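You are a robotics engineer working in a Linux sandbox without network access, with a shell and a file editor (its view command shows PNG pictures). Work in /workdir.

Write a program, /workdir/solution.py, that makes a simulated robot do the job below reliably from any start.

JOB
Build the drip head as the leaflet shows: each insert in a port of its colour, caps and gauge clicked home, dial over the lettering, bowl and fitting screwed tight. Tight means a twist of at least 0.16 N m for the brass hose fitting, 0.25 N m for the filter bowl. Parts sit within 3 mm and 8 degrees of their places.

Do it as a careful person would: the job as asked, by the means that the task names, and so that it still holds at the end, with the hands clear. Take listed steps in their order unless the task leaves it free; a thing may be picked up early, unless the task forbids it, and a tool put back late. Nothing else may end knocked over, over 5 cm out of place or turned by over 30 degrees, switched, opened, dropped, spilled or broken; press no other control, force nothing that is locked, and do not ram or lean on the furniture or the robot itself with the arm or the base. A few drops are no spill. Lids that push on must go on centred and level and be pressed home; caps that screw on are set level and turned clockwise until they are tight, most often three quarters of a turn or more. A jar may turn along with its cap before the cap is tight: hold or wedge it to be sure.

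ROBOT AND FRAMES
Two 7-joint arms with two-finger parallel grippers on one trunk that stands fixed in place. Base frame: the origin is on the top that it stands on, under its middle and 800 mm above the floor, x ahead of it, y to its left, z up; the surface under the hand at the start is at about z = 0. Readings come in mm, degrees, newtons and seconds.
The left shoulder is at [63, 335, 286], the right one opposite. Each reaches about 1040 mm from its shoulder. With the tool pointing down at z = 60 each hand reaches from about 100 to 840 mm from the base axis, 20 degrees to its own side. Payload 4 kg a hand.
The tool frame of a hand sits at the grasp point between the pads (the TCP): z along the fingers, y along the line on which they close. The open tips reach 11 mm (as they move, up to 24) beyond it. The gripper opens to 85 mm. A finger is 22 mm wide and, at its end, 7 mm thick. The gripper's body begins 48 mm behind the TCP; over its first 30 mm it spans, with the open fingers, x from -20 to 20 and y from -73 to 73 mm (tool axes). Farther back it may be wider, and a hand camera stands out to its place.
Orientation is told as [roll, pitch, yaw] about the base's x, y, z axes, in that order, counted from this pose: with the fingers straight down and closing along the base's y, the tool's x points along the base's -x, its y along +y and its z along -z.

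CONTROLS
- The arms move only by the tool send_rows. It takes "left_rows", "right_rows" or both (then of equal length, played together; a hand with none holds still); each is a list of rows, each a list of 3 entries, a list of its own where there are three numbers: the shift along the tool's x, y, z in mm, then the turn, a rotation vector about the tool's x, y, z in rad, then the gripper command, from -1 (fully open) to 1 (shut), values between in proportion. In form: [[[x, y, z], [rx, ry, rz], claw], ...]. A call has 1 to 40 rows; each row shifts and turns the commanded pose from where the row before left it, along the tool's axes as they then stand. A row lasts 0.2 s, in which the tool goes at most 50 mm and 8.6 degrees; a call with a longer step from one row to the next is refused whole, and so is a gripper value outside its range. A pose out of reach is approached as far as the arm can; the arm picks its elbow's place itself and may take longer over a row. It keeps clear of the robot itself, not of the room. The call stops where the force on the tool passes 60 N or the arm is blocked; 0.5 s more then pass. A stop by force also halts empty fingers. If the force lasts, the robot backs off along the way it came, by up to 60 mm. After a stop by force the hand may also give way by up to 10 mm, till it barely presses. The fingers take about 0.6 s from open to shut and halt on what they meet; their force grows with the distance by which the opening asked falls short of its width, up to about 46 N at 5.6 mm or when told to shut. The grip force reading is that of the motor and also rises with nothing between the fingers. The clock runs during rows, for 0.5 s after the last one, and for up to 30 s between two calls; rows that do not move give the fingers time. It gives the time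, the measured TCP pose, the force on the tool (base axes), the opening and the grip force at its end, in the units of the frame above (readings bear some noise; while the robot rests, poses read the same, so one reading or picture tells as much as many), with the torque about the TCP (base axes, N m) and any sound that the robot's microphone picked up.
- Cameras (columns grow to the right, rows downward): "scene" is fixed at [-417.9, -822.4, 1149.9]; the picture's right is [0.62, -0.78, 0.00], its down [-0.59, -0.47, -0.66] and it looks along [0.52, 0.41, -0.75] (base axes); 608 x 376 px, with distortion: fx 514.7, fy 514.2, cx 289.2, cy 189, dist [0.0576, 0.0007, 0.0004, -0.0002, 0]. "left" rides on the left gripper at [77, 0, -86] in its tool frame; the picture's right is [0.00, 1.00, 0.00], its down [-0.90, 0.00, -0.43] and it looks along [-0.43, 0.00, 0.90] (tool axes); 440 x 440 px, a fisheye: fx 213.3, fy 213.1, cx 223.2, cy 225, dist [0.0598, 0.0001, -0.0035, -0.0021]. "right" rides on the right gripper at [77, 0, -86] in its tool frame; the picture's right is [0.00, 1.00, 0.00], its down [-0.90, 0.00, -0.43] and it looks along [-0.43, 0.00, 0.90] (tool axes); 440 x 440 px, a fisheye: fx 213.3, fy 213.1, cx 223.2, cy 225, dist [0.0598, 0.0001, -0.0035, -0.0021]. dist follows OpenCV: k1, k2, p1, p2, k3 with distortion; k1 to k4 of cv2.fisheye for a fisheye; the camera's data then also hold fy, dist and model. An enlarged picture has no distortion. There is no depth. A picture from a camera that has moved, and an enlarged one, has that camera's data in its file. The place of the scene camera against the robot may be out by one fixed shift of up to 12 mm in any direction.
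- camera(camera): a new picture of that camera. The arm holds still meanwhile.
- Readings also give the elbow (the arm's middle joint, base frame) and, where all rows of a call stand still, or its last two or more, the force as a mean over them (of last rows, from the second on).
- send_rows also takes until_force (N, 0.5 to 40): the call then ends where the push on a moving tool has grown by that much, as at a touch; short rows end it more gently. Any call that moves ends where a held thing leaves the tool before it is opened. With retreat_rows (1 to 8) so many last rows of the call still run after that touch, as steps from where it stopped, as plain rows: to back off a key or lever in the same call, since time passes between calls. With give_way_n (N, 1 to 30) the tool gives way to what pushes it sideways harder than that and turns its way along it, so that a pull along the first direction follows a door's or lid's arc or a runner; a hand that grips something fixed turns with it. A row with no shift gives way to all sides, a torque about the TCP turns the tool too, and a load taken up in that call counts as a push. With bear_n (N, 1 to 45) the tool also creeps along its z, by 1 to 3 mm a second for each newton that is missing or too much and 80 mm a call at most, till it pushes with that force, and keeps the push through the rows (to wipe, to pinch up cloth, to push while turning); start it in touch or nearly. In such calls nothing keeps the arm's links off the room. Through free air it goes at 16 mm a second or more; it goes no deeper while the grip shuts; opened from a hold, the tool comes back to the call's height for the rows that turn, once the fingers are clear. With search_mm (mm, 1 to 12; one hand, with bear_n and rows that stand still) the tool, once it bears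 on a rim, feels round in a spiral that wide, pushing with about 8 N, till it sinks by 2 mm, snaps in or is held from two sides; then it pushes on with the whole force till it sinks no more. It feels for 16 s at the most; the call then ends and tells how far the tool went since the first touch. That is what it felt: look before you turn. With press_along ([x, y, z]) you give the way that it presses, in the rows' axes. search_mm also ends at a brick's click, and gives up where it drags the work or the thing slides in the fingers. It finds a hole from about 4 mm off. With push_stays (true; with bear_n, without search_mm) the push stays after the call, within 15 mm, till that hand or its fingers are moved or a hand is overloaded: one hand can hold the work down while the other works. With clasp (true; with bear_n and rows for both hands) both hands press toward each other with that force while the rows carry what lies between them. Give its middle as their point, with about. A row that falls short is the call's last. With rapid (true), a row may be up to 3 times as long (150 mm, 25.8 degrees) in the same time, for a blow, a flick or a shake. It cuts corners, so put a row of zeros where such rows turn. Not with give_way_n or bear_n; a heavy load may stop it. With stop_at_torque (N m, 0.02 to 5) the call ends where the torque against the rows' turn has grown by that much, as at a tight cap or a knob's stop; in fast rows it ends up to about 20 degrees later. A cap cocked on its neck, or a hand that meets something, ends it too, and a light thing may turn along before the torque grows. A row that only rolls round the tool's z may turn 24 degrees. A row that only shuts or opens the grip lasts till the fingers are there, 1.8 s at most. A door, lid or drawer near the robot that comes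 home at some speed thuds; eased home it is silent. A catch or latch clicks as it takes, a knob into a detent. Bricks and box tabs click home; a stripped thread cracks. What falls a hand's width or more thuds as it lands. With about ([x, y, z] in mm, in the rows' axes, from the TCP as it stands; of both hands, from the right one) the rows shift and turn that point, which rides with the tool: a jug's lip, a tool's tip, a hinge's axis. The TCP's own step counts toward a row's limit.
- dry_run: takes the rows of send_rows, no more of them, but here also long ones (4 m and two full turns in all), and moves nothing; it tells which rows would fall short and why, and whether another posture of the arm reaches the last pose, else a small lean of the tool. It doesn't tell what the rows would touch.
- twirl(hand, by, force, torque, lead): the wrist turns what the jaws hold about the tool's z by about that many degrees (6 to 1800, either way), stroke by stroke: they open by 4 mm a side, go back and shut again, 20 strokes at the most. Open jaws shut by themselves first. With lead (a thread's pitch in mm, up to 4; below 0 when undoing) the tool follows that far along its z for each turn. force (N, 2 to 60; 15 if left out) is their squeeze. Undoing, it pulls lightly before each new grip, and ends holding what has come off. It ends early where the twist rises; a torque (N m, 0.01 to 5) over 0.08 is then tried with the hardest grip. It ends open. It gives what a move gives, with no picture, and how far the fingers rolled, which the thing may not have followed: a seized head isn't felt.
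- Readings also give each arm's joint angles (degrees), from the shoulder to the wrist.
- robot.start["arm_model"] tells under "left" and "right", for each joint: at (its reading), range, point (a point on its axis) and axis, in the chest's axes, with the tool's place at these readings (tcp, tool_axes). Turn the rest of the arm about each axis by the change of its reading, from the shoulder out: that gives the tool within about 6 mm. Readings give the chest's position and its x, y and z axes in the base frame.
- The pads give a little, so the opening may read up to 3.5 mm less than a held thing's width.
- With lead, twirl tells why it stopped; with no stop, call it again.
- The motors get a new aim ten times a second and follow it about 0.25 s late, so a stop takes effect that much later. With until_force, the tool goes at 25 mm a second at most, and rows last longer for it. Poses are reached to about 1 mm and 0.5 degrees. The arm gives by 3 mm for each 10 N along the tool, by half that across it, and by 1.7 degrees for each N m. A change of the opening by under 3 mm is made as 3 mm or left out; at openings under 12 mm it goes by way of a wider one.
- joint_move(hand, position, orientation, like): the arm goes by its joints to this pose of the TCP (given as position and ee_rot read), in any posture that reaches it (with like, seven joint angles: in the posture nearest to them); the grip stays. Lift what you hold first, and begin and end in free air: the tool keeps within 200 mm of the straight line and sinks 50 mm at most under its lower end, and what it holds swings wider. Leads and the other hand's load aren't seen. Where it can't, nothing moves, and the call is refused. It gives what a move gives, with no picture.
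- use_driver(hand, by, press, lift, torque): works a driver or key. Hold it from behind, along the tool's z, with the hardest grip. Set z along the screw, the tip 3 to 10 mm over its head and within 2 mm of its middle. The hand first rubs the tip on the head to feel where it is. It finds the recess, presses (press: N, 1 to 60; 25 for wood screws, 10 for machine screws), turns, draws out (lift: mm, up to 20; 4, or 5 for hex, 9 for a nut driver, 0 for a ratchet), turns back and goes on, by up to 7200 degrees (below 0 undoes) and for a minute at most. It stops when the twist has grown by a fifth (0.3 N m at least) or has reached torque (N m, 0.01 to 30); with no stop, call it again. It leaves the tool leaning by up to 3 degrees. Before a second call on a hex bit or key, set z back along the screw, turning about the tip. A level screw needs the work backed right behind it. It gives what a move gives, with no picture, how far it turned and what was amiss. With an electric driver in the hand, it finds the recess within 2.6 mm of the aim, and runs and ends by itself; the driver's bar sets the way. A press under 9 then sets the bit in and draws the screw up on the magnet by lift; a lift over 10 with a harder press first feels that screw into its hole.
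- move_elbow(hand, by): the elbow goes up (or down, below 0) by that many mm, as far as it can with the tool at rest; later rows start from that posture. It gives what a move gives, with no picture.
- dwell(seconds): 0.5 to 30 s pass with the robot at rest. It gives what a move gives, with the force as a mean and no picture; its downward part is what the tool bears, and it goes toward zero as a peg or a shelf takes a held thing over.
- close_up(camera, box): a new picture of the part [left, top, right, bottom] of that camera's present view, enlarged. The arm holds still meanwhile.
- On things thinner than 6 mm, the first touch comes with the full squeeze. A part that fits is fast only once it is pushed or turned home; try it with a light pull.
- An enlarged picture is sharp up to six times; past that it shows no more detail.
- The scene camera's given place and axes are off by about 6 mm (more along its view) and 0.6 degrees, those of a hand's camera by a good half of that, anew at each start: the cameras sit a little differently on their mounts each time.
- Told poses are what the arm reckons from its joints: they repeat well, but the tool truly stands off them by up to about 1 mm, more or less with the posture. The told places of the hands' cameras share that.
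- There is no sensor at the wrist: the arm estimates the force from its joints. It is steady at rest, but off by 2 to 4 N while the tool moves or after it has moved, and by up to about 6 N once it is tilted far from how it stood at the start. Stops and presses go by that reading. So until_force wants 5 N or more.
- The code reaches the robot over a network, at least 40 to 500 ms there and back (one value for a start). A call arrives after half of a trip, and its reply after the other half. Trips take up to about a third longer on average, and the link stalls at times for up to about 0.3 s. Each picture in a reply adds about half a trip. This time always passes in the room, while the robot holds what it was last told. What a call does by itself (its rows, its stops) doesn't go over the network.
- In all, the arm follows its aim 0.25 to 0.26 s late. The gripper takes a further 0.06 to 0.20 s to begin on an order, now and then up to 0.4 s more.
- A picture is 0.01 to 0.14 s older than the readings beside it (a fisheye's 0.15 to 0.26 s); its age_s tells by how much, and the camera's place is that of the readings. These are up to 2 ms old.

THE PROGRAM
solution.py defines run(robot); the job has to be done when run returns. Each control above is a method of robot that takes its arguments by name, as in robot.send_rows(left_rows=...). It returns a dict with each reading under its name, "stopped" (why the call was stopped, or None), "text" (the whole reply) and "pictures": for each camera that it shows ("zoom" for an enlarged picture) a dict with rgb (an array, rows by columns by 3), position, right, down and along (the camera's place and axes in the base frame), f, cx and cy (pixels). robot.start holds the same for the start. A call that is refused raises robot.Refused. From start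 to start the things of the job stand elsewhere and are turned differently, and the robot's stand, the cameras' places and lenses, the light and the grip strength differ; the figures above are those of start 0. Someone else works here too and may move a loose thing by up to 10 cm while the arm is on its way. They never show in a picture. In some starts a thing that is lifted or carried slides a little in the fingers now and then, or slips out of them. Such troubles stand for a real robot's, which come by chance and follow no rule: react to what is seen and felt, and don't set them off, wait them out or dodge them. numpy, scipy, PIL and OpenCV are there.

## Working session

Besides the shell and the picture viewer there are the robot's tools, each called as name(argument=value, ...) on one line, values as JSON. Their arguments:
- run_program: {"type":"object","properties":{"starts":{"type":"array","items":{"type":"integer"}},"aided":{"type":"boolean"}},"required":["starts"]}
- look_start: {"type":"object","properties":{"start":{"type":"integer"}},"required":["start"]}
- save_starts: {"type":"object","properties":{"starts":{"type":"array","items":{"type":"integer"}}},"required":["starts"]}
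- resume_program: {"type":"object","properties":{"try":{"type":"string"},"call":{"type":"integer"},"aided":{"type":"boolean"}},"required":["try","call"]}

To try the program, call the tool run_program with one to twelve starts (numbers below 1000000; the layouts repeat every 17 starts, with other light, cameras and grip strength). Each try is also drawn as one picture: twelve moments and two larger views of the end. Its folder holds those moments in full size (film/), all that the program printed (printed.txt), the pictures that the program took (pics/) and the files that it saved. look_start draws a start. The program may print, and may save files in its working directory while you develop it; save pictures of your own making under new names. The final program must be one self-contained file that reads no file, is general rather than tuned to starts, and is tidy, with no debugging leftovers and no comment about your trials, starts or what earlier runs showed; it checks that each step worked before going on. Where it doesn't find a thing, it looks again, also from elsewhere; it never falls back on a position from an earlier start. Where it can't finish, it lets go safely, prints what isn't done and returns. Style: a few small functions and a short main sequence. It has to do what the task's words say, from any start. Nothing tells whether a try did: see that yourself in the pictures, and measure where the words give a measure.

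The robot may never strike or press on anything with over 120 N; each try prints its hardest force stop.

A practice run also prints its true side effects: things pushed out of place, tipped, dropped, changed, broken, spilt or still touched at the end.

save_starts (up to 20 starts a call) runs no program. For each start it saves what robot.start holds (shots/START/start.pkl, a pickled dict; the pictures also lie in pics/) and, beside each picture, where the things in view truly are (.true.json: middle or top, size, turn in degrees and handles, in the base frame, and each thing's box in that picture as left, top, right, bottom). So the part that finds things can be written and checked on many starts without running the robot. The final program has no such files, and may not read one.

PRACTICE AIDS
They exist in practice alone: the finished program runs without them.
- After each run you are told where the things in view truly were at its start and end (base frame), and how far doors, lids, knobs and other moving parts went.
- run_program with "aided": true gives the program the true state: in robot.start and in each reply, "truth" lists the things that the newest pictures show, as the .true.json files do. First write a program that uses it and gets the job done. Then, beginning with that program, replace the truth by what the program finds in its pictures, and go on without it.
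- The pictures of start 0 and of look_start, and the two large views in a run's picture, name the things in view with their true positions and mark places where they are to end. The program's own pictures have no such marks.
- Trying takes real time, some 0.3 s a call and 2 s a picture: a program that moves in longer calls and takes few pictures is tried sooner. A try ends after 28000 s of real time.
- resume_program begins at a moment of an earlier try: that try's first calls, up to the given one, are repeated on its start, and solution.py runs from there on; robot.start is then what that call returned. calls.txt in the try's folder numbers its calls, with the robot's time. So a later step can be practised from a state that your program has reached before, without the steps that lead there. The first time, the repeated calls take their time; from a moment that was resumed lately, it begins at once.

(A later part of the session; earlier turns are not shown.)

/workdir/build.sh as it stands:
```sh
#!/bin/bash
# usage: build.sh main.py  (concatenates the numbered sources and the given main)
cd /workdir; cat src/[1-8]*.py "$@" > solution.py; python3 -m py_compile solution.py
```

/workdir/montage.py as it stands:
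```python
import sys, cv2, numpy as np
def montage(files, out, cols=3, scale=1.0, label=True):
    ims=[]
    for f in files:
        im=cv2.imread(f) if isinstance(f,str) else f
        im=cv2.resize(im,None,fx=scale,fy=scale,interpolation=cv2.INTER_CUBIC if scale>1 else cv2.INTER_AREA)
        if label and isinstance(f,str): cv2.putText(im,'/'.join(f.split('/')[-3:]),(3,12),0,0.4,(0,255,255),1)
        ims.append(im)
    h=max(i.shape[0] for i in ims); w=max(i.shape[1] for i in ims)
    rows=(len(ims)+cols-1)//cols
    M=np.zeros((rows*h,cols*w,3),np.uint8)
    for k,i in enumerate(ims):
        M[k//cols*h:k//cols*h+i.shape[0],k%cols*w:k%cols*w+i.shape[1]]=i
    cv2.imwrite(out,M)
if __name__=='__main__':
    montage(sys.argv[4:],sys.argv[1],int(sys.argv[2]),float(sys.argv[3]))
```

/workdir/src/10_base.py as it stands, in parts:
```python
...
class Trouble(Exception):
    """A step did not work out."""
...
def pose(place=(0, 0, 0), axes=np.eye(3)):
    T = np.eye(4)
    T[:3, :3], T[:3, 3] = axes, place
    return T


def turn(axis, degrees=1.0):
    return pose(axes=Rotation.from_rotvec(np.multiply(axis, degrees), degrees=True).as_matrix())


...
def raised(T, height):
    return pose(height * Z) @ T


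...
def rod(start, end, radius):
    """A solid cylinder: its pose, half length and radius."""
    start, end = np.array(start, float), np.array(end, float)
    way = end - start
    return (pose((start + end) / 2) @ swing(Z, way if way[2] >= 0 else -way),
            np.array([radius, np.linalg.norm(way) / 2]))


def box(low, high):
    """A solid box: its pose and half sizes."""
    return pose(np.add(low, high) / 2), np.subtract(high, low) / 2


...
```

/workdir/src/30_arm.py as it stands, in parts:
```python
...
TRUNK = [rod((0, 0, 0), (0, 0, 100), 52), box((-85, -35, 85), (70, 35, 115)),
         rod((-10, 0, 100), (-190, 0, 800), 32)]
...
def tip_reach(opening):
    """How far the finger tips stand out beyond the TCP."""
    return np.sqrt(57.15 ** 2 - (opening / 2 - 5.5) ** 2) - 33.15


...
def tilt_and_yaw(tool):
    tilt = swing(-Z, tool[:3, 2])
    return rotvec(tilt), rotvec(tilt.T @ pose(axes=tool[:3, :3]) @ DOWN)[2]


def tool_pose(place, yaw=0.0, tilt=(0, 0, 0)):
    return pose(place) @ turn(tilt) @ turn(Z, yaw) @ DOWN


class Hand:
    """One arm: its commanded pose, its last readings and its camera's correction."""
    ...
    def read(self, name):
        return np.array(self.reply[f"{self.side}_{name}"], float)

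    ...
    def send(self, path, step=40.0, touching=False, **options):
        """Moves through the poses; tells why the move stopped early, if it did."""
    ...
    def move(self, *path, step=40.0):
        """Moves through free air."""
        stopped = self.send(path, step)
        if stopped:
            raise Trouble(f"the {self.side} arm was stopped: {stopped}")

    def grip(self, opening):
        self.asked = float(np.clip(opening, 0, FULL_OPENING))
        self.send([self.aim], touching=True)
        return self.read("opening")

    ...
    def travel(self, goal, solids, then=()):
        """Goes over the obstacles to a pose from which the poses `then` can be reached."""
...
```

View /workdir/v/a.png

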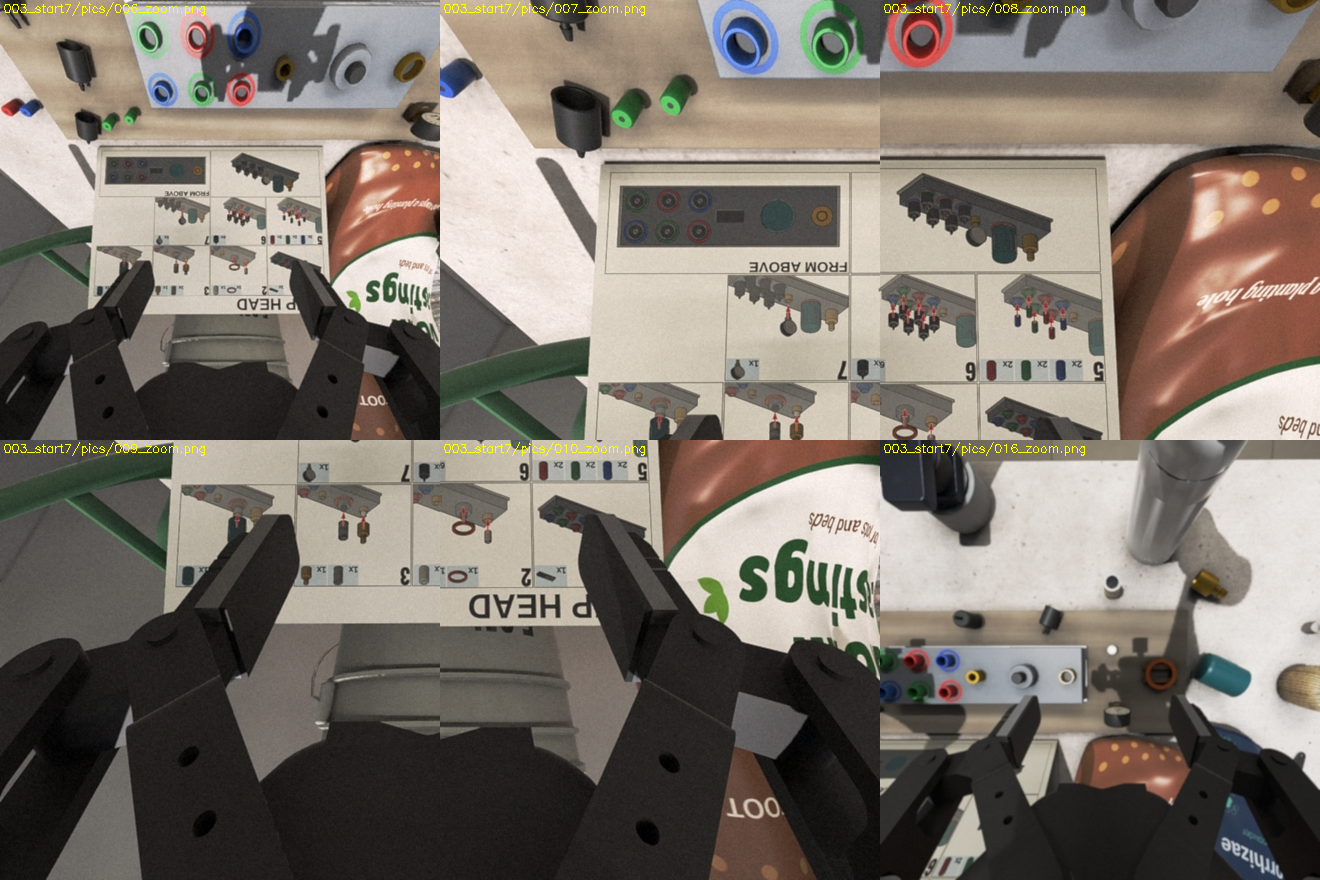

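```bash
cd /workdir && cat > exp/common.py <<'EOF'


def proj(pic,P):
    d=np.asarray(P,float)-pic['position']
    x,y,z=d@pic['right'],d@pic['down'],d@pic['along']
    r=np.hypot(x,y); th=np.arctan2(r,z); k=pic['dist']
    td=th*(1+k[0]*th**2+k[1]*th**4+k[2]*th**6+k[3]*th**8)/max(r,1e-9)
    return np.array([pic['cx']+pic['f']*x*td,pic['cy']+pic['fy']*y*td])
def show(h,tag=''):
    r=h.reply
    print(tag,'pos',h.pose[:3,3].round(1),'aim',h.aim[:3,3].round(1),'rot',h.read('ee_rot'),'F',h.read('force'),'M',h.read('moment'),'op',h.read('opening'),'gf',h.read('grasp_force'),'stop',r['stopped'],'|',' / '.join(l for l in r['text'].split('\n') if not l.startswith(('left_','right_','chest','clock')))[:400])
def snap(h,P=None,size=45,names=()):
    robot=h.robot
    P=h.pose[:3,3] if P is None else np.array(P,float)
    pic=dict(robot.start0[h.side]); 
    rel=np.linalg.inv(h.pose); 
    cam=h.pose@h.cam0
    pic.update(position=cam[:3,3],right=cam[:3,0],down=cam[:3,1],along=cam[:3,2])
    u=proj(pic,P); half=max(37,213*size/np.linalg.norm(P-pic['position']))
    u=np.clip(u,half,440-half)
    r=robot.close_up(camera=h.side,box=[int(x) for x in (u[0]-half,u[1]-half,u[0]+half,u[1]+half)])
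    for t in r.get('truth',[]):
        if any(n in t['name'] for n in names): print('   truth',{k:v for k,v in t.items() if k not in('box','size')})
    return r
def setup(robot):
    H={s:Hand(robot,s) for s in ('left','right')}
    r={s:robot.camera(camera=s) for s in H} if not robot.start['pictures'].get('left') else {s:robot.start for s in H}
    robot.start0={s:r[s]['pictures'][s] for s in H}
    for s,h in H.items():
        p=robot.start0[s]; h.cam0=np.linalg.inv(h.pose)@pose(p['position'],np.stack([p['right'],p['down'],p['along']],1))
        h.asked=h.read('opening')
    return H
def scenery(sy):
    return TRUNK+[box((430,-2000,0),(900,2000,300)),box((0,-2000,-100),(900,2000,0)),rod((265,sy-725,0),(265,sy-725,220),60)]
def park(h,solids):
    h.move(tool_pose([min(h.aim[0,3],380),h.aim[1,3],340],tilt_and_yaw(h.aim)[1]))
    print('park',h.travel(tool_pose([220,620 if h.side=='left' else -620,340],0),solids))
def go(h,T,solids,then=()):
    if not h.travel(T,solids,then):
        print('NO TRAVEL',T[:3,3],h.read('joint angles')); raise Trouble('no travel')
EOF
cat > exp/m1.py <<'EOF'
def run(robot):
    H=setup(robot); L,R=H['left'],H['right']
    T={t['name']:t['centre'] for t in robot.start['truth']}
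    sy=T['orange seal'][1]; S=scenery(sy)
    park(R,S)
    L.move(tool_pose([380,L.aim[1,3],340]))
    inlet,boss=np.array([298.5,sy-158,0]),np.array([298.5,sy-228,0])
    # seal by outside
    G=tool_pose([298,sy,21+tip_reach(54)-2],0)@turn(Y,8)
    L.grip(66)
    go(L,raised(G,80),S,[G]); show(L,'hover'); snap(L,[298,sy,24],names=['seal'])
    L.move(G,step=15); show(L,'down'); snap(L,[298,sy,24])
    for o in (56,53,50):
        L.grip(o); show(L,'grip%d'%o); snap(L,[298,sy,24],names=['seal'])
    L.move(raised(G,80),step=15); show(L,'up'); snap(L,L.pose[:3,3]-13*Z,names=['seal'])
    P=pose(boss+[0,0,48.5-21]-np.array([298,sy,0]))@G
    go(L,raised(P,45),S,[P]); show(L,'over'); snap(L,boss+80*Z,names=['seal'])
    L.send([raised(P,3)],step=5,until_force=6); show(L,'seat'); snap(L,boss+55*Z,names=['seal'])
    L.grip(62); show(L,'open'); L.move(raised(P,80)); snap(L,boss+55*Z,names=['seal'])
    # strainer
    p=np.array(T['inlet strainer'],float)
    G=tool_pose([p[0],p[1],p[2]+14+tip_reach(16)-12],0)@turn(Y,10)
    L.grip(35); go(L,raised(G,60),S,[G]); snap(L,p,25); L.move(G,step=15); L.grip(11); show(L,'strainer'); snap(L,p,25,['strainer'])
    L.move(raised(G,70),step=15); snap(L,p+70*Z,25,['strainer'])
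    P=pose(inlet+(63.5+14)*Z-p)@G
    go(L,raised(P,6),S,[P]); show(L,'over'); snap(L,inlet+70*Z,25,['strainer'])
    L.send([raised(P,-14)],step=3,until_force=6); show(L,'seat'); snap(L,inlet+70*Z,25,['strainer'])
    L.grip(30); L.move(raised(P,50)); snap(L,inlet+60*Z,25,['strainer'])
    # screen
    p=np.array(T['filter screen'],float)
    G=tool_pose([p[0],p[1],p[2]+25+tip_reach(27)-25],0)@turn(Y,10)
    L.grip(45); go(L,raised(G,60),S,[G]); snap(L,p,35); L.move(G,step=15); L.grip(23); show(L,'screen'); snap(L,p,35,['screen'])
    L.move(raised(G,90),step=15); snap(L,p+90*Z,35,['screen'])
    P=pose(boss+(84.4+25)*Z-p)@G
    go(L,raised(P,6),S,[P]); show(L,'over'); snap(L,boss+90*Z,35,['screen'])
    L.send([raised(P,-20)],step=3,until_force=6); show(L,'seat'); snap(L,boss+80*Z,35,['screen'])
    L.grip(45); L.move(raised(P,70)); snap(L,boss+80*Z,45,['screen','seal'])
EOF
./build.sh exp/common.py exp/m1.py
```

```text
(no output)
```

run_program(starts=[9], aided=true)

```text
start 9: the program ran to its end; ended at 75 s after 60 calls; force stops 0; side effects: none; picture: runs/008_start9/film.png
truly, at the start (base frame, mm): red flow insert middle [177.0, -331.0, 14.0], turned 179.0 degrees; green flow insert middle [209.0, -111.0, 27.0], turned 97.0 degrees; blue flow insert middle [372.0, -146.0, 27.0], turned 158.0 degrees; blue flow insert middle [287.0, -227.0, 27.0], turned 122.0 degrees; red flow insert middle [259.0, -327.0, 7.0], turned 96.0 degrees; green flow insert middle [227.0, -42.0, 27.0], turned 107.0 degrees; inlet strainer middle [240.0, 383.0, 27.0], turned 175.0 degrees; orange seal middle [298.0, 345.0, 24.0], turned -90.0 degrees; filter screen middle [280.0, 283.0, 38.0], turned 11.0 degrees; barbed cap middle [288.0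, -169.0, 27.0], turned 39.0 degrees; barbed cap middle [203.0, 128.0, 27.0], turned -43.0 degrees; barbed cap middle [106.0, 215.0, 14.0], turned 149.0 degrees; barbed cap middle [148.0, -289.0, 14.0], turned -109.0 degrees; barbed cap middle [476.0, -364.0, 14.0], turned -23.0 degrees; barbed cap middle [173.0, -236.0, 15.0], turned -116.0 degrees; brass hose fitting middle [238.0, 443.0, 17.0], turned 35.0 degrees
truly, at the end (base frame, mm): red flow insert middle [177.0, -331.0, 14.0], turned 179.0 degrees; green flow insert middle [209.0, -111.0, 27.0], turned 97.0 degrees; blue flow insert middle [372.0, -146.0, 27.0], turned 158.0 degrees; blue flow insert middle [287.0, -227.0, 27.0], turned 122.0 degrees; red flow insert middle [259.0, -327.0, 7.0], turned 96.0 degrees; green flow insert middle [227.0, -42.0, 27.0], turned 107.0 degrees; inlet strainer middle [298.0, 187.0, 63.0], turned 174.0 degrees; orange seal middle [298.0, 345.0, 24.0], turned -90.0 degrees; filter screen middle [298.0, 117.0, 92.0], turned 12.0 degrees; barbed cap middle [288.0, -169.0, 27.0], turned 39.0 degrees; barbed cap middle [203.0, 128.0, 27.0], turned -43.0 degrees; barbed cap middle [106.0, 215.0, 14.0], turned 149.0 degrees; barbed cap middle [148.0, -289.0, 14.0], turned -109.0 degrees; barbed cap middle [476.0, -364.0, 14.0], turned -23.0 degrees; barbed cap middle [173.0, -236.0, 15.0], turned -114.0 degrees; brass hose fitting middle [221.0, 432.0, 17.0], turned -146.0 degrees
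0, 97.0], 'yaw': 175.0, 'tilt': 0, 'foot_top_z': [83.0, 111.0]}
over pos [298.5 186.3 108.9] aim [298.5 187.  109.4] rot [ 0.1 10.  -0.1] F [-1.4  1.6  0.6] M [-0.22 -0.06  0.04] op 16.0 gf 17.8 stop None | left joints allow a turn about the tool's z of: [110.0, -310.0]
   truth {'name': 'inlet strainer', 'centre': [299.0, 186.0, 83.0], 'yaw': 175.0, 'tilt': 0, 'foot_top_z': [69.0, 97.0]}
seat pos [298.6 186.8  89.7] aim [298.5 187.   89.4] rot [-0.1 10.  -0.1] F [-0.2  1.4  1.9] M [-0.25  0.13  0.22] op 16.0 gf 17.8 stop None | left joints allow a turn about the tool's z of: [110.0, -310.0]
   truth {'name': 'inlet strainer', 'centre': [299.0, 187.0, 64.0], 'yaw': 175.0, 'tilt': 1, 'foot_top_z': [50.0, 78.0]}
   truth {'name': 'inlet strainer', 'centre': [298.0, 187.0, 63.0], 'yaw': 174.0, 'tilt': 0, 'foot_top_z': [49.0, 77.0]}
screen pos [279.9 282.7  61.4] aim [280.  283.   61.4] rot [-0.1 10.  -0.1] F [-0.3  1.2  1.2] M [-0.18 -0.11  0.09] op 26.5 gf 17.6 stop None | left joints allow a turn about the tool's z of: [100.0, -340.0]
   truth {'name': 'filter screen', 'centre': [280.0, 283.0, 38.0], 'yaw': 11.0, 'tilt': 0, 'foot_top_z': [13.0, 63.0]}
   truth {'name': 'filter screen', 'centre': [280.0, 282.0, 129.0], 'yaw': 11.0, 'tilt': 0, 'foot_top_z': [104.0, 154.0]}
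over pos [299.  116.3 138.9] aim [298.5 117.  138.8] rot [-0.1 10.  -0.1] F [ 0.2  1.4 -0.9] M [-0.17  0.2   0.1 ] op 26.5 gf 17.6 stop None | left joints allow a turn about the tool's z of: [110.0, -290.0]
   truth {'name': 'filter screen', 'centre': [299.0, 116.0, 116.0], 'yaw': 11.0, 'tilt': 0, 'foot_top_z': [91.0, 141.0]}
seat pos [298.8 116.7 115.5] aim [298.8 116.7 115.5] rot [-0.1 10.  -0.1] F [0.1 1.9 0.7] M [-0.23  0.07  0.19] op 26.5 gf 16.7 stop stopped in row 9 (left hand): the force on the tool changed by as much as was asked; the commanded pose now lies on the row's line, as far along as the tool got | left joints allow a turn about the tool's z of: [110.0, -290.0] / stopped in row 9 (left hand): the force on the tool changed by as much as was asked; the commanded pose now lies on the row's line, as far along as the tool got
   truth {'name': 'filter screen', 'centre': [299.0, 117.0, 93.0], 'yaw': 12.0, 'tilt': 2, 'foot_top_z': [67.0, 118.0]}
   truth {'name': 'orange seal', 'centre': [298.0, 345.0, 24.0], 'yaw': -90.0, 'tilt': 0, 'foot_top_z': [21.0, 27.0]}
   truth {'name': 'filter screen', 'centre': [298.0, 117.0, 92.0], 'yaw': 12.0, 'tilt': 0, 'foot_top_z': [67.0, 117.0]}
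```

```bash
cd /workdir && cut -c1-260 runs/008_start9/printed.txt | head -24; python3 montage.py v/a.png 5 0.62 runs/008_start9/pics/*_zoom.png && echo ok
```

```text
park True
hover pos [297.8 344.8 118.8] aim [298.  345.  118.8] rot [0.  7.9 0.1] F [-0.9  0.5  0.6] M [-0.04  0.03  0.13] op 66.3 gf 0.1 stop None | left joints allow a turn about the tool's z of: [90.0, -360.0]
   truth {'name': 'orange seal', 'centre': [298.0, 345.0, 24.0], 'yaw': -90.0, 'tilt': 0, 'foot_top_z': [21.0, 27.0]}
down pos [296.9 344.9  38.8] aim [298.  345.   38.8] rot [0.  8.1 0.1] F [-0.4  2.4  1.9] M [-0.28 -0.12  0.01] op 66.3 gf 0.1 stop None | left joints allow a turn about the tool's z of: [70.0, -350.0]
grip56 pos [297.9 345.3  40.3] aim [298.  345.   38.8] rot [0.  8.1 0. ] F [-1.   3.8  4. ] M [-0.12  0.13  0.04] op 53.8 gf 0.6 stop None | left joints allow a turn about the tool's z of: [70.0, -350.0]
   truth {'name': 'orange seal', 'centre': [298.0, 346.0, 24.0], 'yaw': -90.0, 'tilt': 0, 'foot_top_z': [21.0, 27.0]}
grip53 pos [298.  344.8  40.5] aim [298.  345.   38.8] rot [ 0.   8.1 -0.1] F [-1.4  1.1  5.9] M [-0.07  0.16 -0.03] op 52.6 gf 2.3 stop None | left joints allow a turn about the tool's z of: [70.0, -350.0]
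   truth {'name': 'orange seal', 'centre': [298.0, 345.0, 24.0], 'yaw': -90.0, 'tilt': 0, 'foot_top_z': [21.0, 27.0]}
grip50 pos [298.  344.8  41.3] aim [298.  345.   38.8] rot [ 0.   8.2 -0.1] F [-2.3  1.2  4.8] M [-0.2   0.12 -0.09] op 48.4 gf 2.2 stop None | left joints allow a turn about the tool's z of: [70.0, -350.0]
   truth {'name': 'orange seal', 'centre': [298.0, 345.0, 24.0], 'yaw': -90.0, 'tilt': 0, 'foot_top_z': [21.0, 27.0]}
up pos [297.6 344.8 119.2] aim [298.  345.  118.8] rot [0.1 8.  0. ] F [-0.2  1.6 -2. ] M [-0.19  0.19 -0.07] op 50.7 gf 0.1 stop None | left joints allow a turn about the tool's z of: [90.0, -360.0]
   truth {'name': 'orange seal', 'centre': [298.0, 345.0, 24.0], 'yaw': -90.0, 'tilt': 0, 'foot_top_z': [21.0, 27.0]}
over pos [298.6 116.4 111.7] aim [298.5 117.  111.3] rot [0.1 8.1 0. ] F [-0.1  2.8  1.5] M [-0.43  0.08  0.13] op 50.7 gf 0.1 stop None | left joints allow a turn about the tool's z of: [110.0, -280.0]
   truth {'name': 'orange seal', 'centre': [298.0, 345.0, 24.0], 'yaw': -90.0, 'tilt': 0, 'foot_top_z': [21.0, 27.0]}
seat pos [298.4 117.1  71.9] aim [298.4 117.1  71.9] rot [0. 8. 0.] F [-0.4  2.   0.7] M [-0.24  0.03  0.09] op 49.1 gf 0.0 stop stopped in row 9 (left hand): the force on the tool changed by as much as was asked; the commanded pose now lies on the row's line,
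   truth {'name': 'orange seal', 'centre': [298.0, 345.0, 24.0], 'yaw': -90.0, 'tilt': 0, 'foot_top_z': [21.0, 27.0]}
open pos [298.4 117.1  71.5] aim [298.4 117.1  71.9] rot [0. 8. 0.] F [-0.4  2.1  0.7] M [-0.28  0.07  0.06] op 62.0 gf 0.0 stop None | left joints allow a turn about the tool's z of: [110.0, -270.0]
   truth {'name': 'orange seal', 'centre': [298.0, 345.0, 24.0], 'yaw': -90.0, 'tilt': 0, 'foot_top_z': [21.0, 27.0]}
strainer pos [240.6 382.7  52.9] aim [240.  383.   52.9] rot [ 0.2 10.  -0.1] F [-1.1  1.2  1.1] M [-0.2  -0.11  0.01] op 16.0 gf 17.9 stop None | left joints allow a turn about the tool's z of: [30.0, -360.0]
   truth {'name': 'inlet strainer', 'centre': [241.0, 383.0, 27.0], 'yaw': 175.0, 'tilt': 0, 'foot_top_z': [13.0, 41.0]}
   truth {'name': 'inlet strainer', 'centre': [240.0, 382.0, 97.0], 'yaw': 175.0, 'tilt': 0, 'foot_top_z': [83.0, 111.0]}
over pos [298.5 186.3 108.9] aim [298.5 187.  109.4] rot [ 0.1 10.  -0.1] F [-1.4  1.6  0.6] M [-0.22 -0.06  0.04] op 16.0 gf 17.8 stop None | left joints allow a turn about the tool's z of: [110.0, -310.0]
   truth {'name': 'inlet strainer', 'centre': [299.0, 186.0, 83.0], 'yaw': 175.0, 'tilt': 0, 'foot_top_z': [69.0, 97.0]}
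seat pos [298.6 186.8  89.7] aim [298.5 187.   89.4] rot [-0.1 10.  -0.1] F [-0.2  1.4  1.9] M [-0.25  0.13  0.22] op 16.0 gf 17.8 stop None | left joints allow a turn about the tool's z of: [110.0, -310.0]
ok
```

View /workdir/v/a.png

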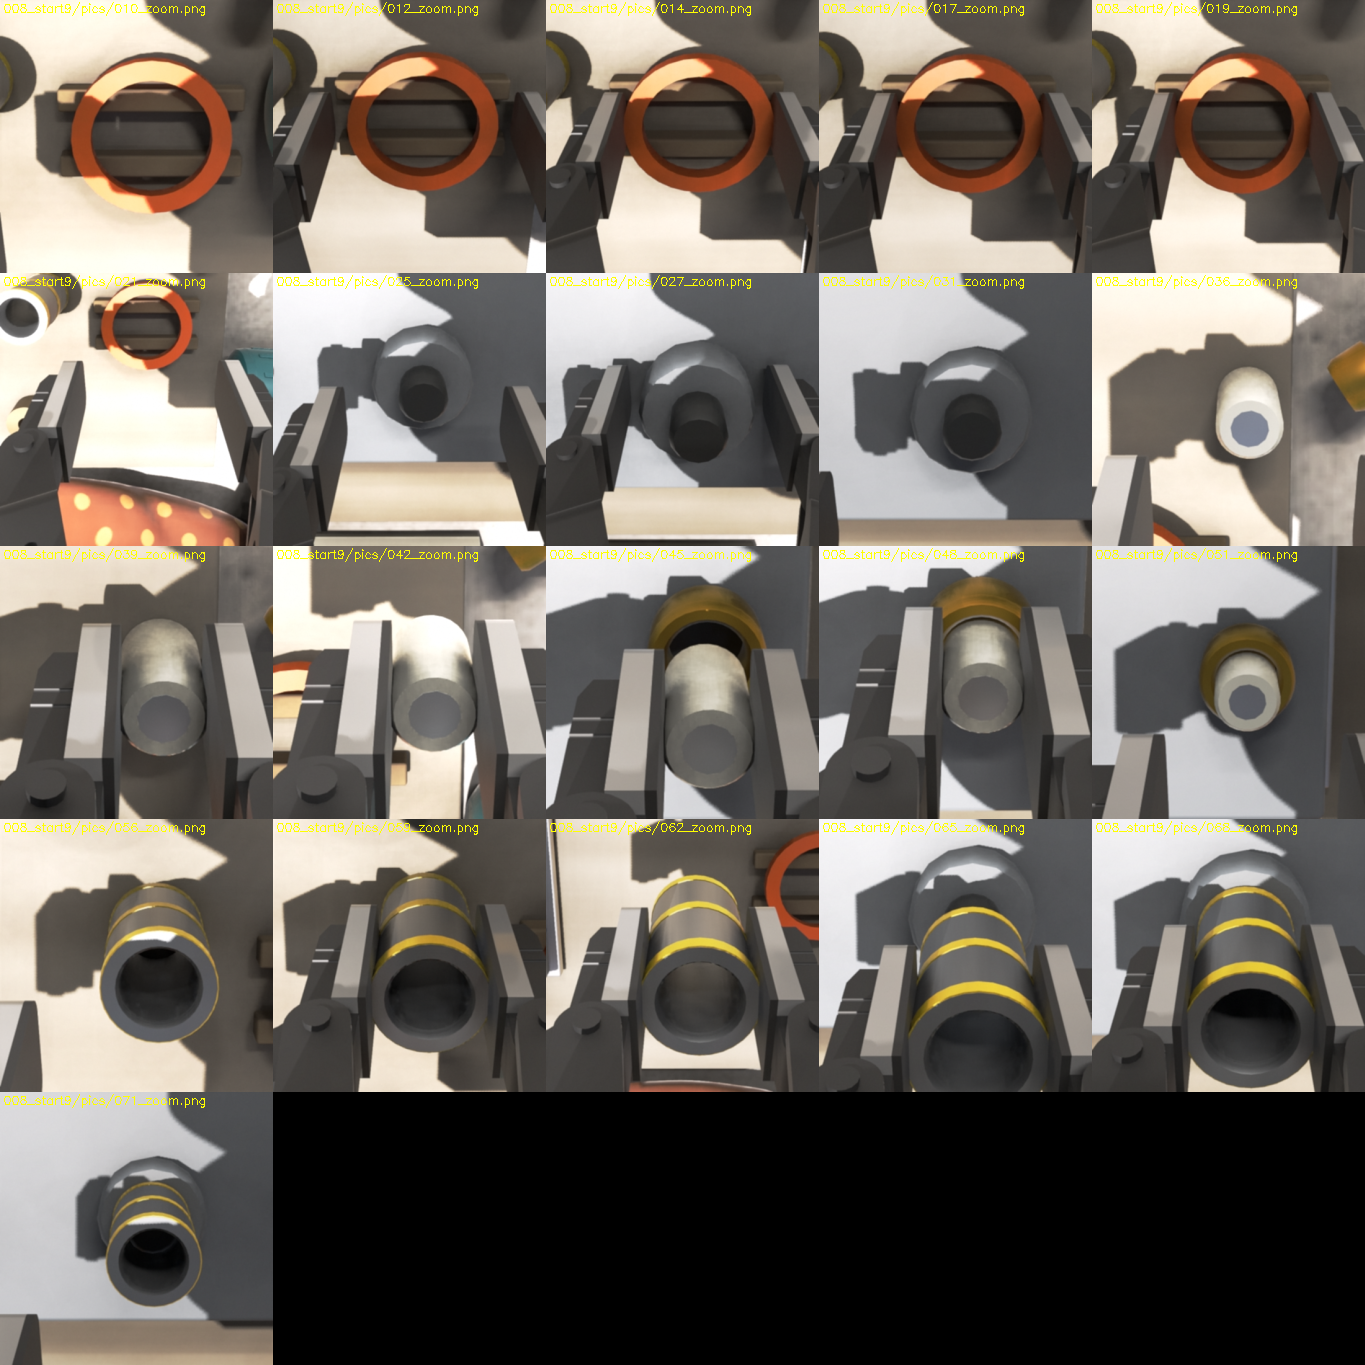

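```bash
cd /workdir && cat > exp/m2.py <<'EOF'
def run(robot):
    H=setup(robot); L,R=H['left'],H['right']
    T={t['name']:t['centre'] for t in robot.start['truth']}
    sy=T['orange seal'][1]; S=scenery(sy)
    park(R,S)
    L.move(tool_pose([380,L.aim[1,3],340]))
    inlet,boss=np.array([298.5,sy-158,0]),np.array([298.5,sy-228,0])
    print(list(L.reply.keys()))
    for yaw,tipz,o in ((90,18,51),(90,18,48),(0,22,47)):
        G=tool_pose([298,sy,tipz+tip_reach(o)],yaw)
        L.grip(66)
        go(L,raised(G,60),S,[G])
        L.move(G,step=15); show(L,'down')
        L.grip(o); show(L,'grip%d'%o); snap(L,[298,sy,24],names=['seal'])
        L.move(raised(G,15),step=5); show(L,'up'); snap(L,[298,sy,35],names=['seal'])
        L.move(raised(G,1),step=5); L.grip(66)
        L.move(raised(G,60))
    # wall
    G=tool_pose([298+22.5,sy,22+24],90)
    L.grip(22); go(L,raised(G,60),S,[G]); L.move(G,step=15); show(L,'down'); snap(L,[298,sy,24],names=['seal'])
    L.grip(4); show(L,'wall'); snap(L,[298,sy,24],names=['seal'])
    L.move(raised(G,15),step=5); show(L,'up'); snap(L,[298,sy,35],names=['seal'])
    L.move(raised(G,1),step=5); L.grip(22); L.move(raised(G,60)); r=snap(L,[298,sy,24],names=['seal'])
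    c=np.array([t['centre'] for t in r['truth'] if 'seal' in t['name']][0])
    o=47
    G=tool_pose([c[0],c[1],18+tip_reach(o)],90)
    L.grip(66); go(L,raised(G,60),S,[G]); L.move(G,step=15); L.grip(o)
    L.move(raised(G,85),step=15); show(L,'up'); snap(L,L.pose[:3,3]-15*Z,names=['seal'])
    P=pose(boss+[0,0,68.5-21]-np.array([c[0],c[1],0]))@G
    go(L,raised(P,25),S,[P]); show(L,'over'); snap(L,boss+80*Z,names=['seal'])
    L.move(P,step=5); show(L,'seat'); snap(L,boss+70*Z,names=['seal'])
    L.grip(58); show(L,'open'); snap(L,boss+60*Z,names=['seal']); L.move(raised(P,60)); snap(L,boss+55*Z,names=['seal'])
EOF
sed -i "s/if not l.startswith(('left_','right_','chest','clock'))/if not l.startswith(('left_','right_','chest','clock','left joints','right joints','stopped'))/; s/'stop',r\['stopped'\]/'stop',(r['stopped'] or '')[:110]/" exp/common.py; ./build.sh exp/common.py exp/m2.py
```

```text
(no output)
```

run_program(starts=[3], aided=true)

```text
start 3: the program crashed; ended at 0 s after 1 calls; force stops 0; side effects: none; picture: runs/009_start3/film.png
truly, at the start (base frame, mm): red flow insert middle [365.0, -389.0, 27.0], turned -118.0 degrees; green flow insert middle [283.0, -378.0, 27.0], turned 28.0 degrees; blue flow insert middle [332.0, -402.0, 27.0], turned 69.0 degrees; blue flow insert middle [131.0, -394.0, 14.0], turned 2.0 degrees; red flow insert middle [381.0, -444.0, 27.0], turned -59.0 degrees; green flow insert middle [385.0, -521.0, 14.0], turned 133.0 degrees; inlet strainer middle [125.0, 24.0, 14.0], turned -50.0 degrees; orange seal middle [298.0, 145.0, 24.0], turned -90.0 degrees; filter screen middle [205.0, 94.0, 38.0], turned -46.0 degrees; barbed cap middle [229.0, -372.0, 27.0], turned 14.0 degrees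; barbed cap middle [205.0, -243.0, 37.0], turned -90.0 degrees; barbed cap middle [283.0, -417.0, 27.0], turned 179.0 degrees; barbed cap middle [178.0, -564.0, 14.0], turned 152.0 degrees; barbed cap middle [128.0, -457.0, 14.0], turned 33.0 degrees; barbed cap middle [261.0, -483.0, 27.0], turned -114.0 degrees; brass hose fitting middle [246.0, 232.0, 17.0], turned 22.0 degrees
truly, at the end (base frame, mm): red flow insert middle [365.0, -389.0, 27.0], turned -118.0 degrees; green flow insert middle [283.0, -378.0, 27.0], turned 28.0 degrees; blue flow insert middle [332.0, -402.0, 27.0], turned 69.0 degrees; blue flow insert middle [131.0, -394.0, 14.0], turned 2.0 degrees; red flow insert middle [381.0, -444.0, 27.0], turned -59.0 degrees; green flow insert middle [385.0, -521.0, 14.0], turned 133.0 degrees; inlet strainer middle [125.0, 24.0, 14.0], turned -50.0 degrees; orange seal middle [298.0, 145.0, 24.0], turned -90.0 degrees; filter screen middle [205.0, 94.0, 38.0], turned -46.0 degrees; barbed cap middle [229.0, -372.0, 27.0], turned 14.0 degrees; barbed cap middle [205.0, -243.0, 37.0], turned -90.0 degrees; barbed cap middle [283.0, -417.0, 27.0], turned 179.0 degrees; barbed cap middle [178.0, -564.0, 14.0], turned 152.0 degrees; barbed cap middle [128.0, -457.0, 14.0], turned 33.0 degrees; barbed cap middle [261.0, -483.0, 27.0], turned -114.0 degrees; brass hose fitting middle [246.0, 232.0, 17.0], turned 22.0 degrees
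Traceback (most recent call last):
  File "solution.py", line 357, in run
    park(R,S)
    ~~~~^^^^^
  File "solution.py", line 348, in park
    h.move(tool_pose([min(h.aim[0,3],380),h.aim[1,3],340],tilt_and_yaw(h.aim)[1]))
    ~~~~~~^^^^^^^^^^^^^^^^^^^^^^^^^^^^^^^^^^^^^^^^^^^^^^^^^^^^^^^^^^^^^^^^^^^^^^^^
  File "solution.py", line 256, in move
    stopped = self.send(path, step)
  File "solution.py", line 249, in send
    reply = self.robot.send_rows(**{f"{self.side}_rows": rows[first:first + 40]}, **options)
Refused: -1.0023529411764707 is not a number from -1 to 1
```

```bash
cd /workdir && d=$(ls -d runs/* | tail -1); cut -c1-200 $d/printed.txt | head -16; python3 montage.py v/a.png 5 0.62 $d/pics/*_zoom.png && echo ok
```

```text
Traceback (most recent call last):
  File "solution.py", line 357, in run
    park(R,S)
    ~~~~^^^^^
  File "solution.py", line 348, in park
    h.move(tool_pose([min(h.aim[0,3],380),h.aim[1,3],340],tilt_and_yaw(h.aim)[1]))
    ~~~~~~^^^^^^^^^^^^^^^^^^^^^^^^^^^^^^^^^^^^^^^^^^^^^^^^^^^^^^^^^^^^^^^^^^^^^^^^
  File "solution.py", line 256, in move
    stopped = self.send(path, step)
  File "solution.py", line 249, in send
    reply = self.robot.send_rows(**{f"{self.side}_rows": rows[first:first + 40]}, **options)
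Traceback (most recent call last):
  File "/workdir/montage.py", line 16, in <module>
    montage(sys.argv[4:],sys.argv[1],int(sys.argv[2]),float(sys.argv[3]))
    ~~~~~~~^^^^^^^^^^^^^^^^^^^^^^^^^^^^^^^^^^^^^^^^^^^^^^^^^^^^^^^^^^^^^^
  File "/workdir/montage.py", line 6, in montage
    im=cv2.resize(im,None,fx=scale,fy=scale,interpolation=cv2.INTER_CUBIC if scale>1 else cv2.INTER_AREA)
cv2.error: OpenCV(4.12.0) /io/opencv/modules/imgproc/src/resize.cpp:4208: error: (-215:Assertion failed) !ssize.empty() in function 'resize'
```

```bash
cd /workdir && sed -i "s/h.asked=h.read('opening')/h.asked=min(85.,float(h.read('opening')))/" exp/common.py; ./build.sh exp/common.py exp/m2.py
```

```text
(no output)
```

run_program(starts=[3], aided=true)

```text
start 3: the program crashed; ended at 13 s after 8 calls; force stops 1, the hardest at 75 N; side effects: drip bowl is still touched; picture: runs/010_start3/film.png
truly, at the start (base frame, mm): red flow insert middle [365.0, -389.0, 27.0], turned -118.0 degrees; green flow insert middle [283.0, -378.0, 27.0], turned 28.0 degrees; blue flow insert middle [332.0, -402.0, 27.0], turned 69.0 degrees; blue flow insert middle [131.0, -394.0, 14.0], turned 2.0 degrees; red flow insert middle [381.0, -444.0, 27.0], turned -59.0 degrees; green flow insert middle [385.0, -521.0, 14.0], turned 133.0 degrees; inlet strainer middle [125.0, 24.0, 14.0], turned -50.0 degrees; orange seal middle [298.0, 145.0, 24.0], turned -90.0 degrees; filter screen middle [205.0, 94.0, 38.0], turned -46.0 degrees; barbed cap middle [229.0, -372.0, 27.0], turned 14.0 degrees; barbed cap middle [205.0, -243.0, 37.0], turned -90.0 degrees; barbed cap middle [283.0, -417.0, 27.0], turned 179.0 degrees; barbed cap middle [178.0, -564.0, 14.0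], turned 152.0 degrees; barbed cap middle [128.0, -457.0, 14.0], turned 33.0 degrees; barbed cap middle [261.0, -483.0, 27.0], turned -114.0 degrees; brass hose fitting middle [246.0, 232.0, 17.0], turned 22.0 degrees
truly, at the end (base frame, mm): red flow insert middle [365.0, -389.0, 27.0], turned -118.0 degrees; green flow insert middle [283.0, -378.0, 27.0], turned 28.0 degrees; blue flow insert middle [332.0, -402.0, 27.0], turned 69.0 degrees; blue flow insert middle [131.0, -394.0, 14.0], turned 2.0 degrees; red flow insert middle [381.0, -444.0, 27.0], turned -59.0 degrees; green flow insert middle [385.0, -521.0, 14.0], turned 133.0 degrees; inlet strainer middle [125.0, 24.0, 14.0], turned -50.0 degrees; orange seal middle [298.0, 145.0, 24.0], turned -90.0 degrees; filter screen middle [205.0, 94.0, 38.0], turned -46.0 degrees; barbed cap middle [229.0, -372.0, 27.0], turned -24.0 degrees; barbed cap middle [205.0, -243.0, 37.0], turned -90.0 degrees; barbed cap middle [283.0, -417.0, 27.0], turned -141.0 degrees; barbed cap middle [178.0, -564.0, 14.0], turned 152.0 degrees; barbed cap middle [128.0, -457.0, 14.0], turned 33.0 degrees; barbed cap middle [262.0, -485.0, 27.0], turned -54.0 degrees; brass hose fitting middle [246.0, 232.0, 17.0], turned 22.0 degrees
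park True
['stopped', 'text', 'clock', 'left_position', 'left_ee_rot', 'left_force', 'left_moment', 'left_opening', 'left_grasp_force', 'left_joint angles', 'left_elbow', 'right_position', 'right_ee_rot', 'right_force', 'right_moment', 'right_opening', 'right_grasp_force', 'right_joint angles', 'right_elbow', "left joints allow a turn about the tool's z of", 'chest position', 'chest axes', 'truth', 'pictures']
Traceback (most recent call last):
  File "solution.py", line 365, in run
    L.move(G,step=15); show(L,'down')
    ~~~~~~^^^^^^^^^^^
  File "solution.py", line 258, in move
    raise Trouble(f"the {self.side} arm was stopped: {stopped}")
<run_path>.Trouble: the left arm was stopped: stopped in row 4 (left hand): the force on the tool passed its limit at 75 N (the readings are from after the stop); the commanded pose is now the measured one
```

```bash
cd /workdir && d=$(ls -d runs/* | tail -1); cut -c1-400 $d/printed.txt | head -8; python3 montage.py v/a.png 5 0.62 $d/pics/*_zoom.png && echo ok
```

```text
park True
['stopped', 'text', 'clock', 'left_position', 'left_ee_rot', 'left_force', 'left_moment', 'left_opening', 'left_grasp_force', 'left_joint angles', 'left_elbow', 'right_position', 'right_ee_rot', 'right_force', 'right_moment', 'right_opening', 'right_grasp_force', 'right_joint angles', 'right_elbow', "left joints allow a turn about the tool's z of", 'chest position', 'chest axes', 'truth', 'picture
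Traceback (most recent call last):
  File "solution.py", line 365, in run[ WARN:0@0.015] global loadsave.cpp:275 findDecoder imread_('runs/010_start3/pics/*_zoom.png'): can't open/read file: check file path/integrity
Traceback (most recent call last):
  File "/workdir/montage.py", line 16, in <module>
    montage(sys.argv[4:],sys.argv[1],int(sys.argv[2]),float(sys.argv[3]))
    ~~~~~~~^^^^^^^^^^^^^^^^^^^^^^^^^^^^^^^^^^^^^^^^^^^^^^^^^^^^^^^^^^^^^^
  File "/workdir/montage.py", line 6, in montage
    im=cv2.resize(im,None,fx=scale,fy=scale,interpolation=cv2.INTER_CUBIC if scale>1 else cv2.INTER_AREA)
cv2.error: OpenCV(4.12.0) /io/opencv/modules/imgproc/src/resize.cpp:4208: error: (-215:Assertion failed) !ssize.empty() in function 'resize'
```

View /workdir/runs/010_start3/film.png

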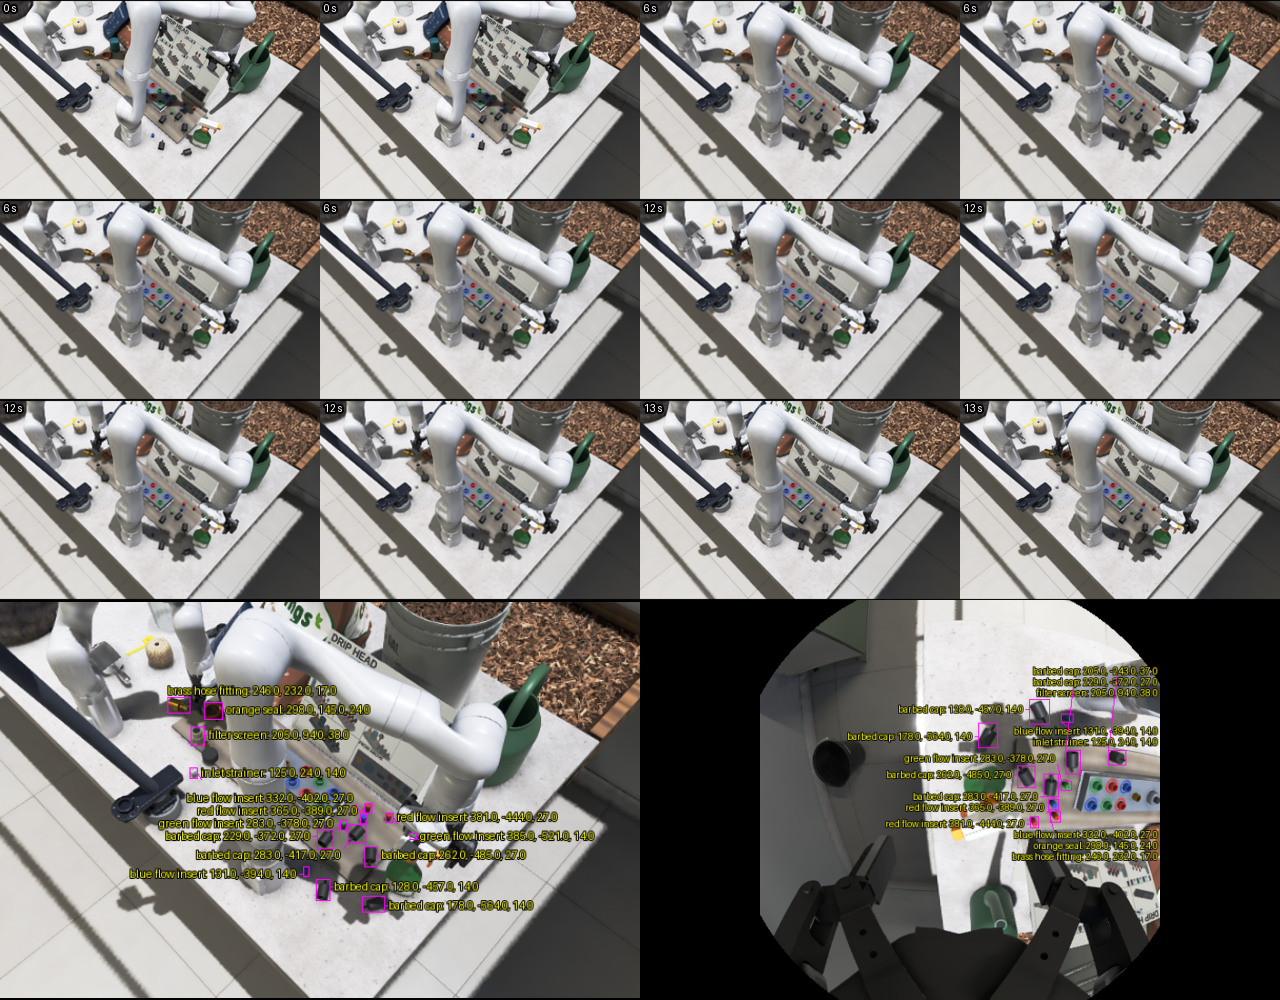

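```bash
cd /workdir && ls runs/010_start3/film runs/010_start3/pics && python3 -c "
import cv2,glob
from montage import montage
fs=sorted(glob.glob('runs/010_start3/film/*.*g'))
ims=[cv2.imread(f) for f in fs]
print([i.shape for i in ims][:3])
sel=[ims[0],ims[3],ims[6],ims[11]]
montage([i[190:330,250:420] for i in sel],'v/a.png',2,3.5)
"
```

```text
runs/010_start3/film:
00_0s.png
01_0s.png
02_6s.png
03_6s.png
04_6s.png
05_6s.png
06_12s.png
07_12s.png
08_12s.png
09_12s.png
10_13s.png
11_13s.png

runs/010_start3/pics:
000_left.json
000_left.png
000_right.json
000_right.png
000_scene.json
000_scene.png
[(400, 640, 3), (400, 640, 3), (400, 640, 3)]
```

View /workdir/v/a.png

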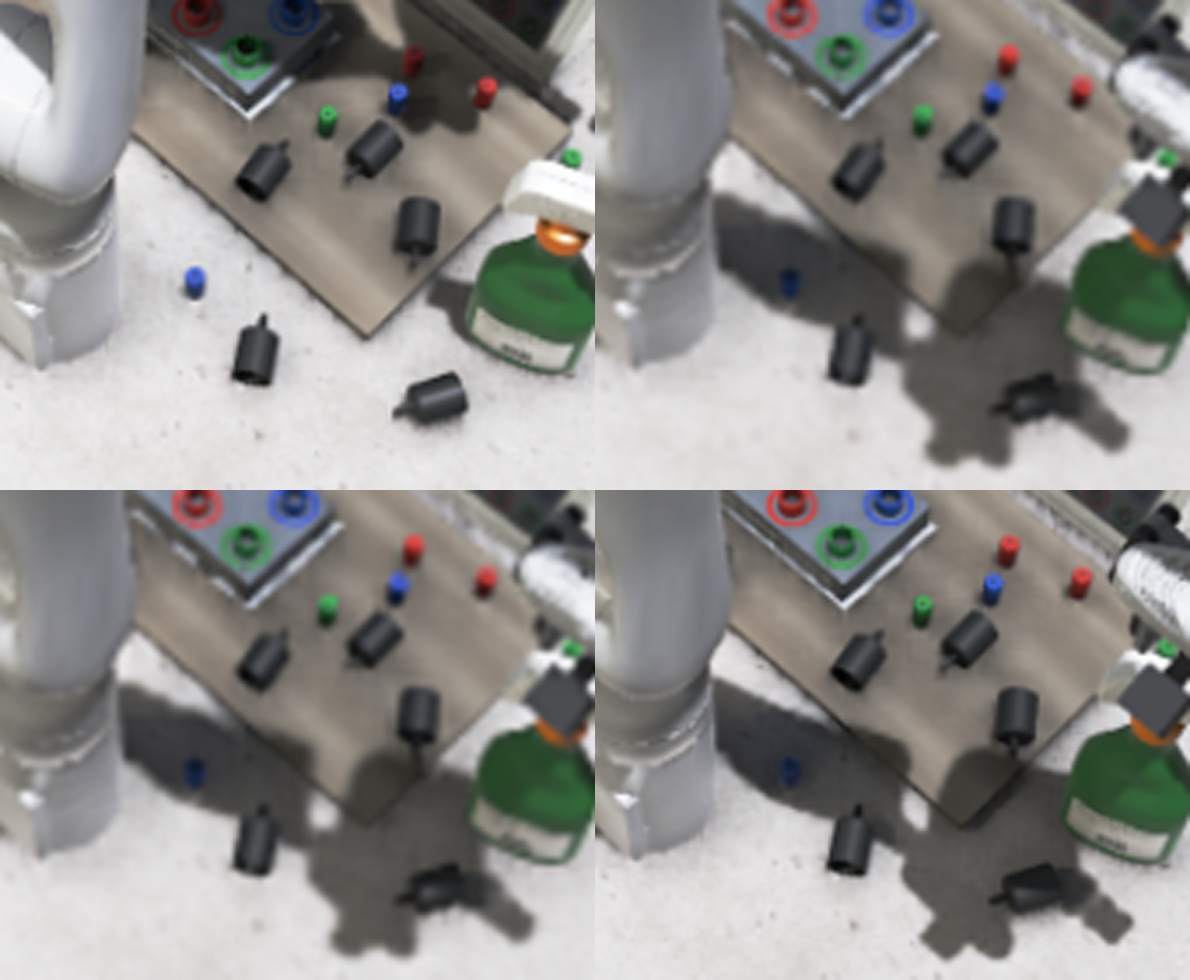

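```bash
cd /workdir && python3 montage.py v/a.png 5 0.62 runs/006_start?/pics/*_zoom.png 2>/dev/null; python3 -c "
import glob
from montage import montage
fs=[sorted(glob.glob(f'runs/006_start{s}/pics/*_zoom.png'))[-1] for s in range(9)]
fs2=[sorted(glob.glob(f'runs/006_start{s}/pics/*_zoom.png'))[-2] for s in range(9)]
montage(fs,'v/a.png',3,1.0)
" && echo ok
```

```text
ok
```

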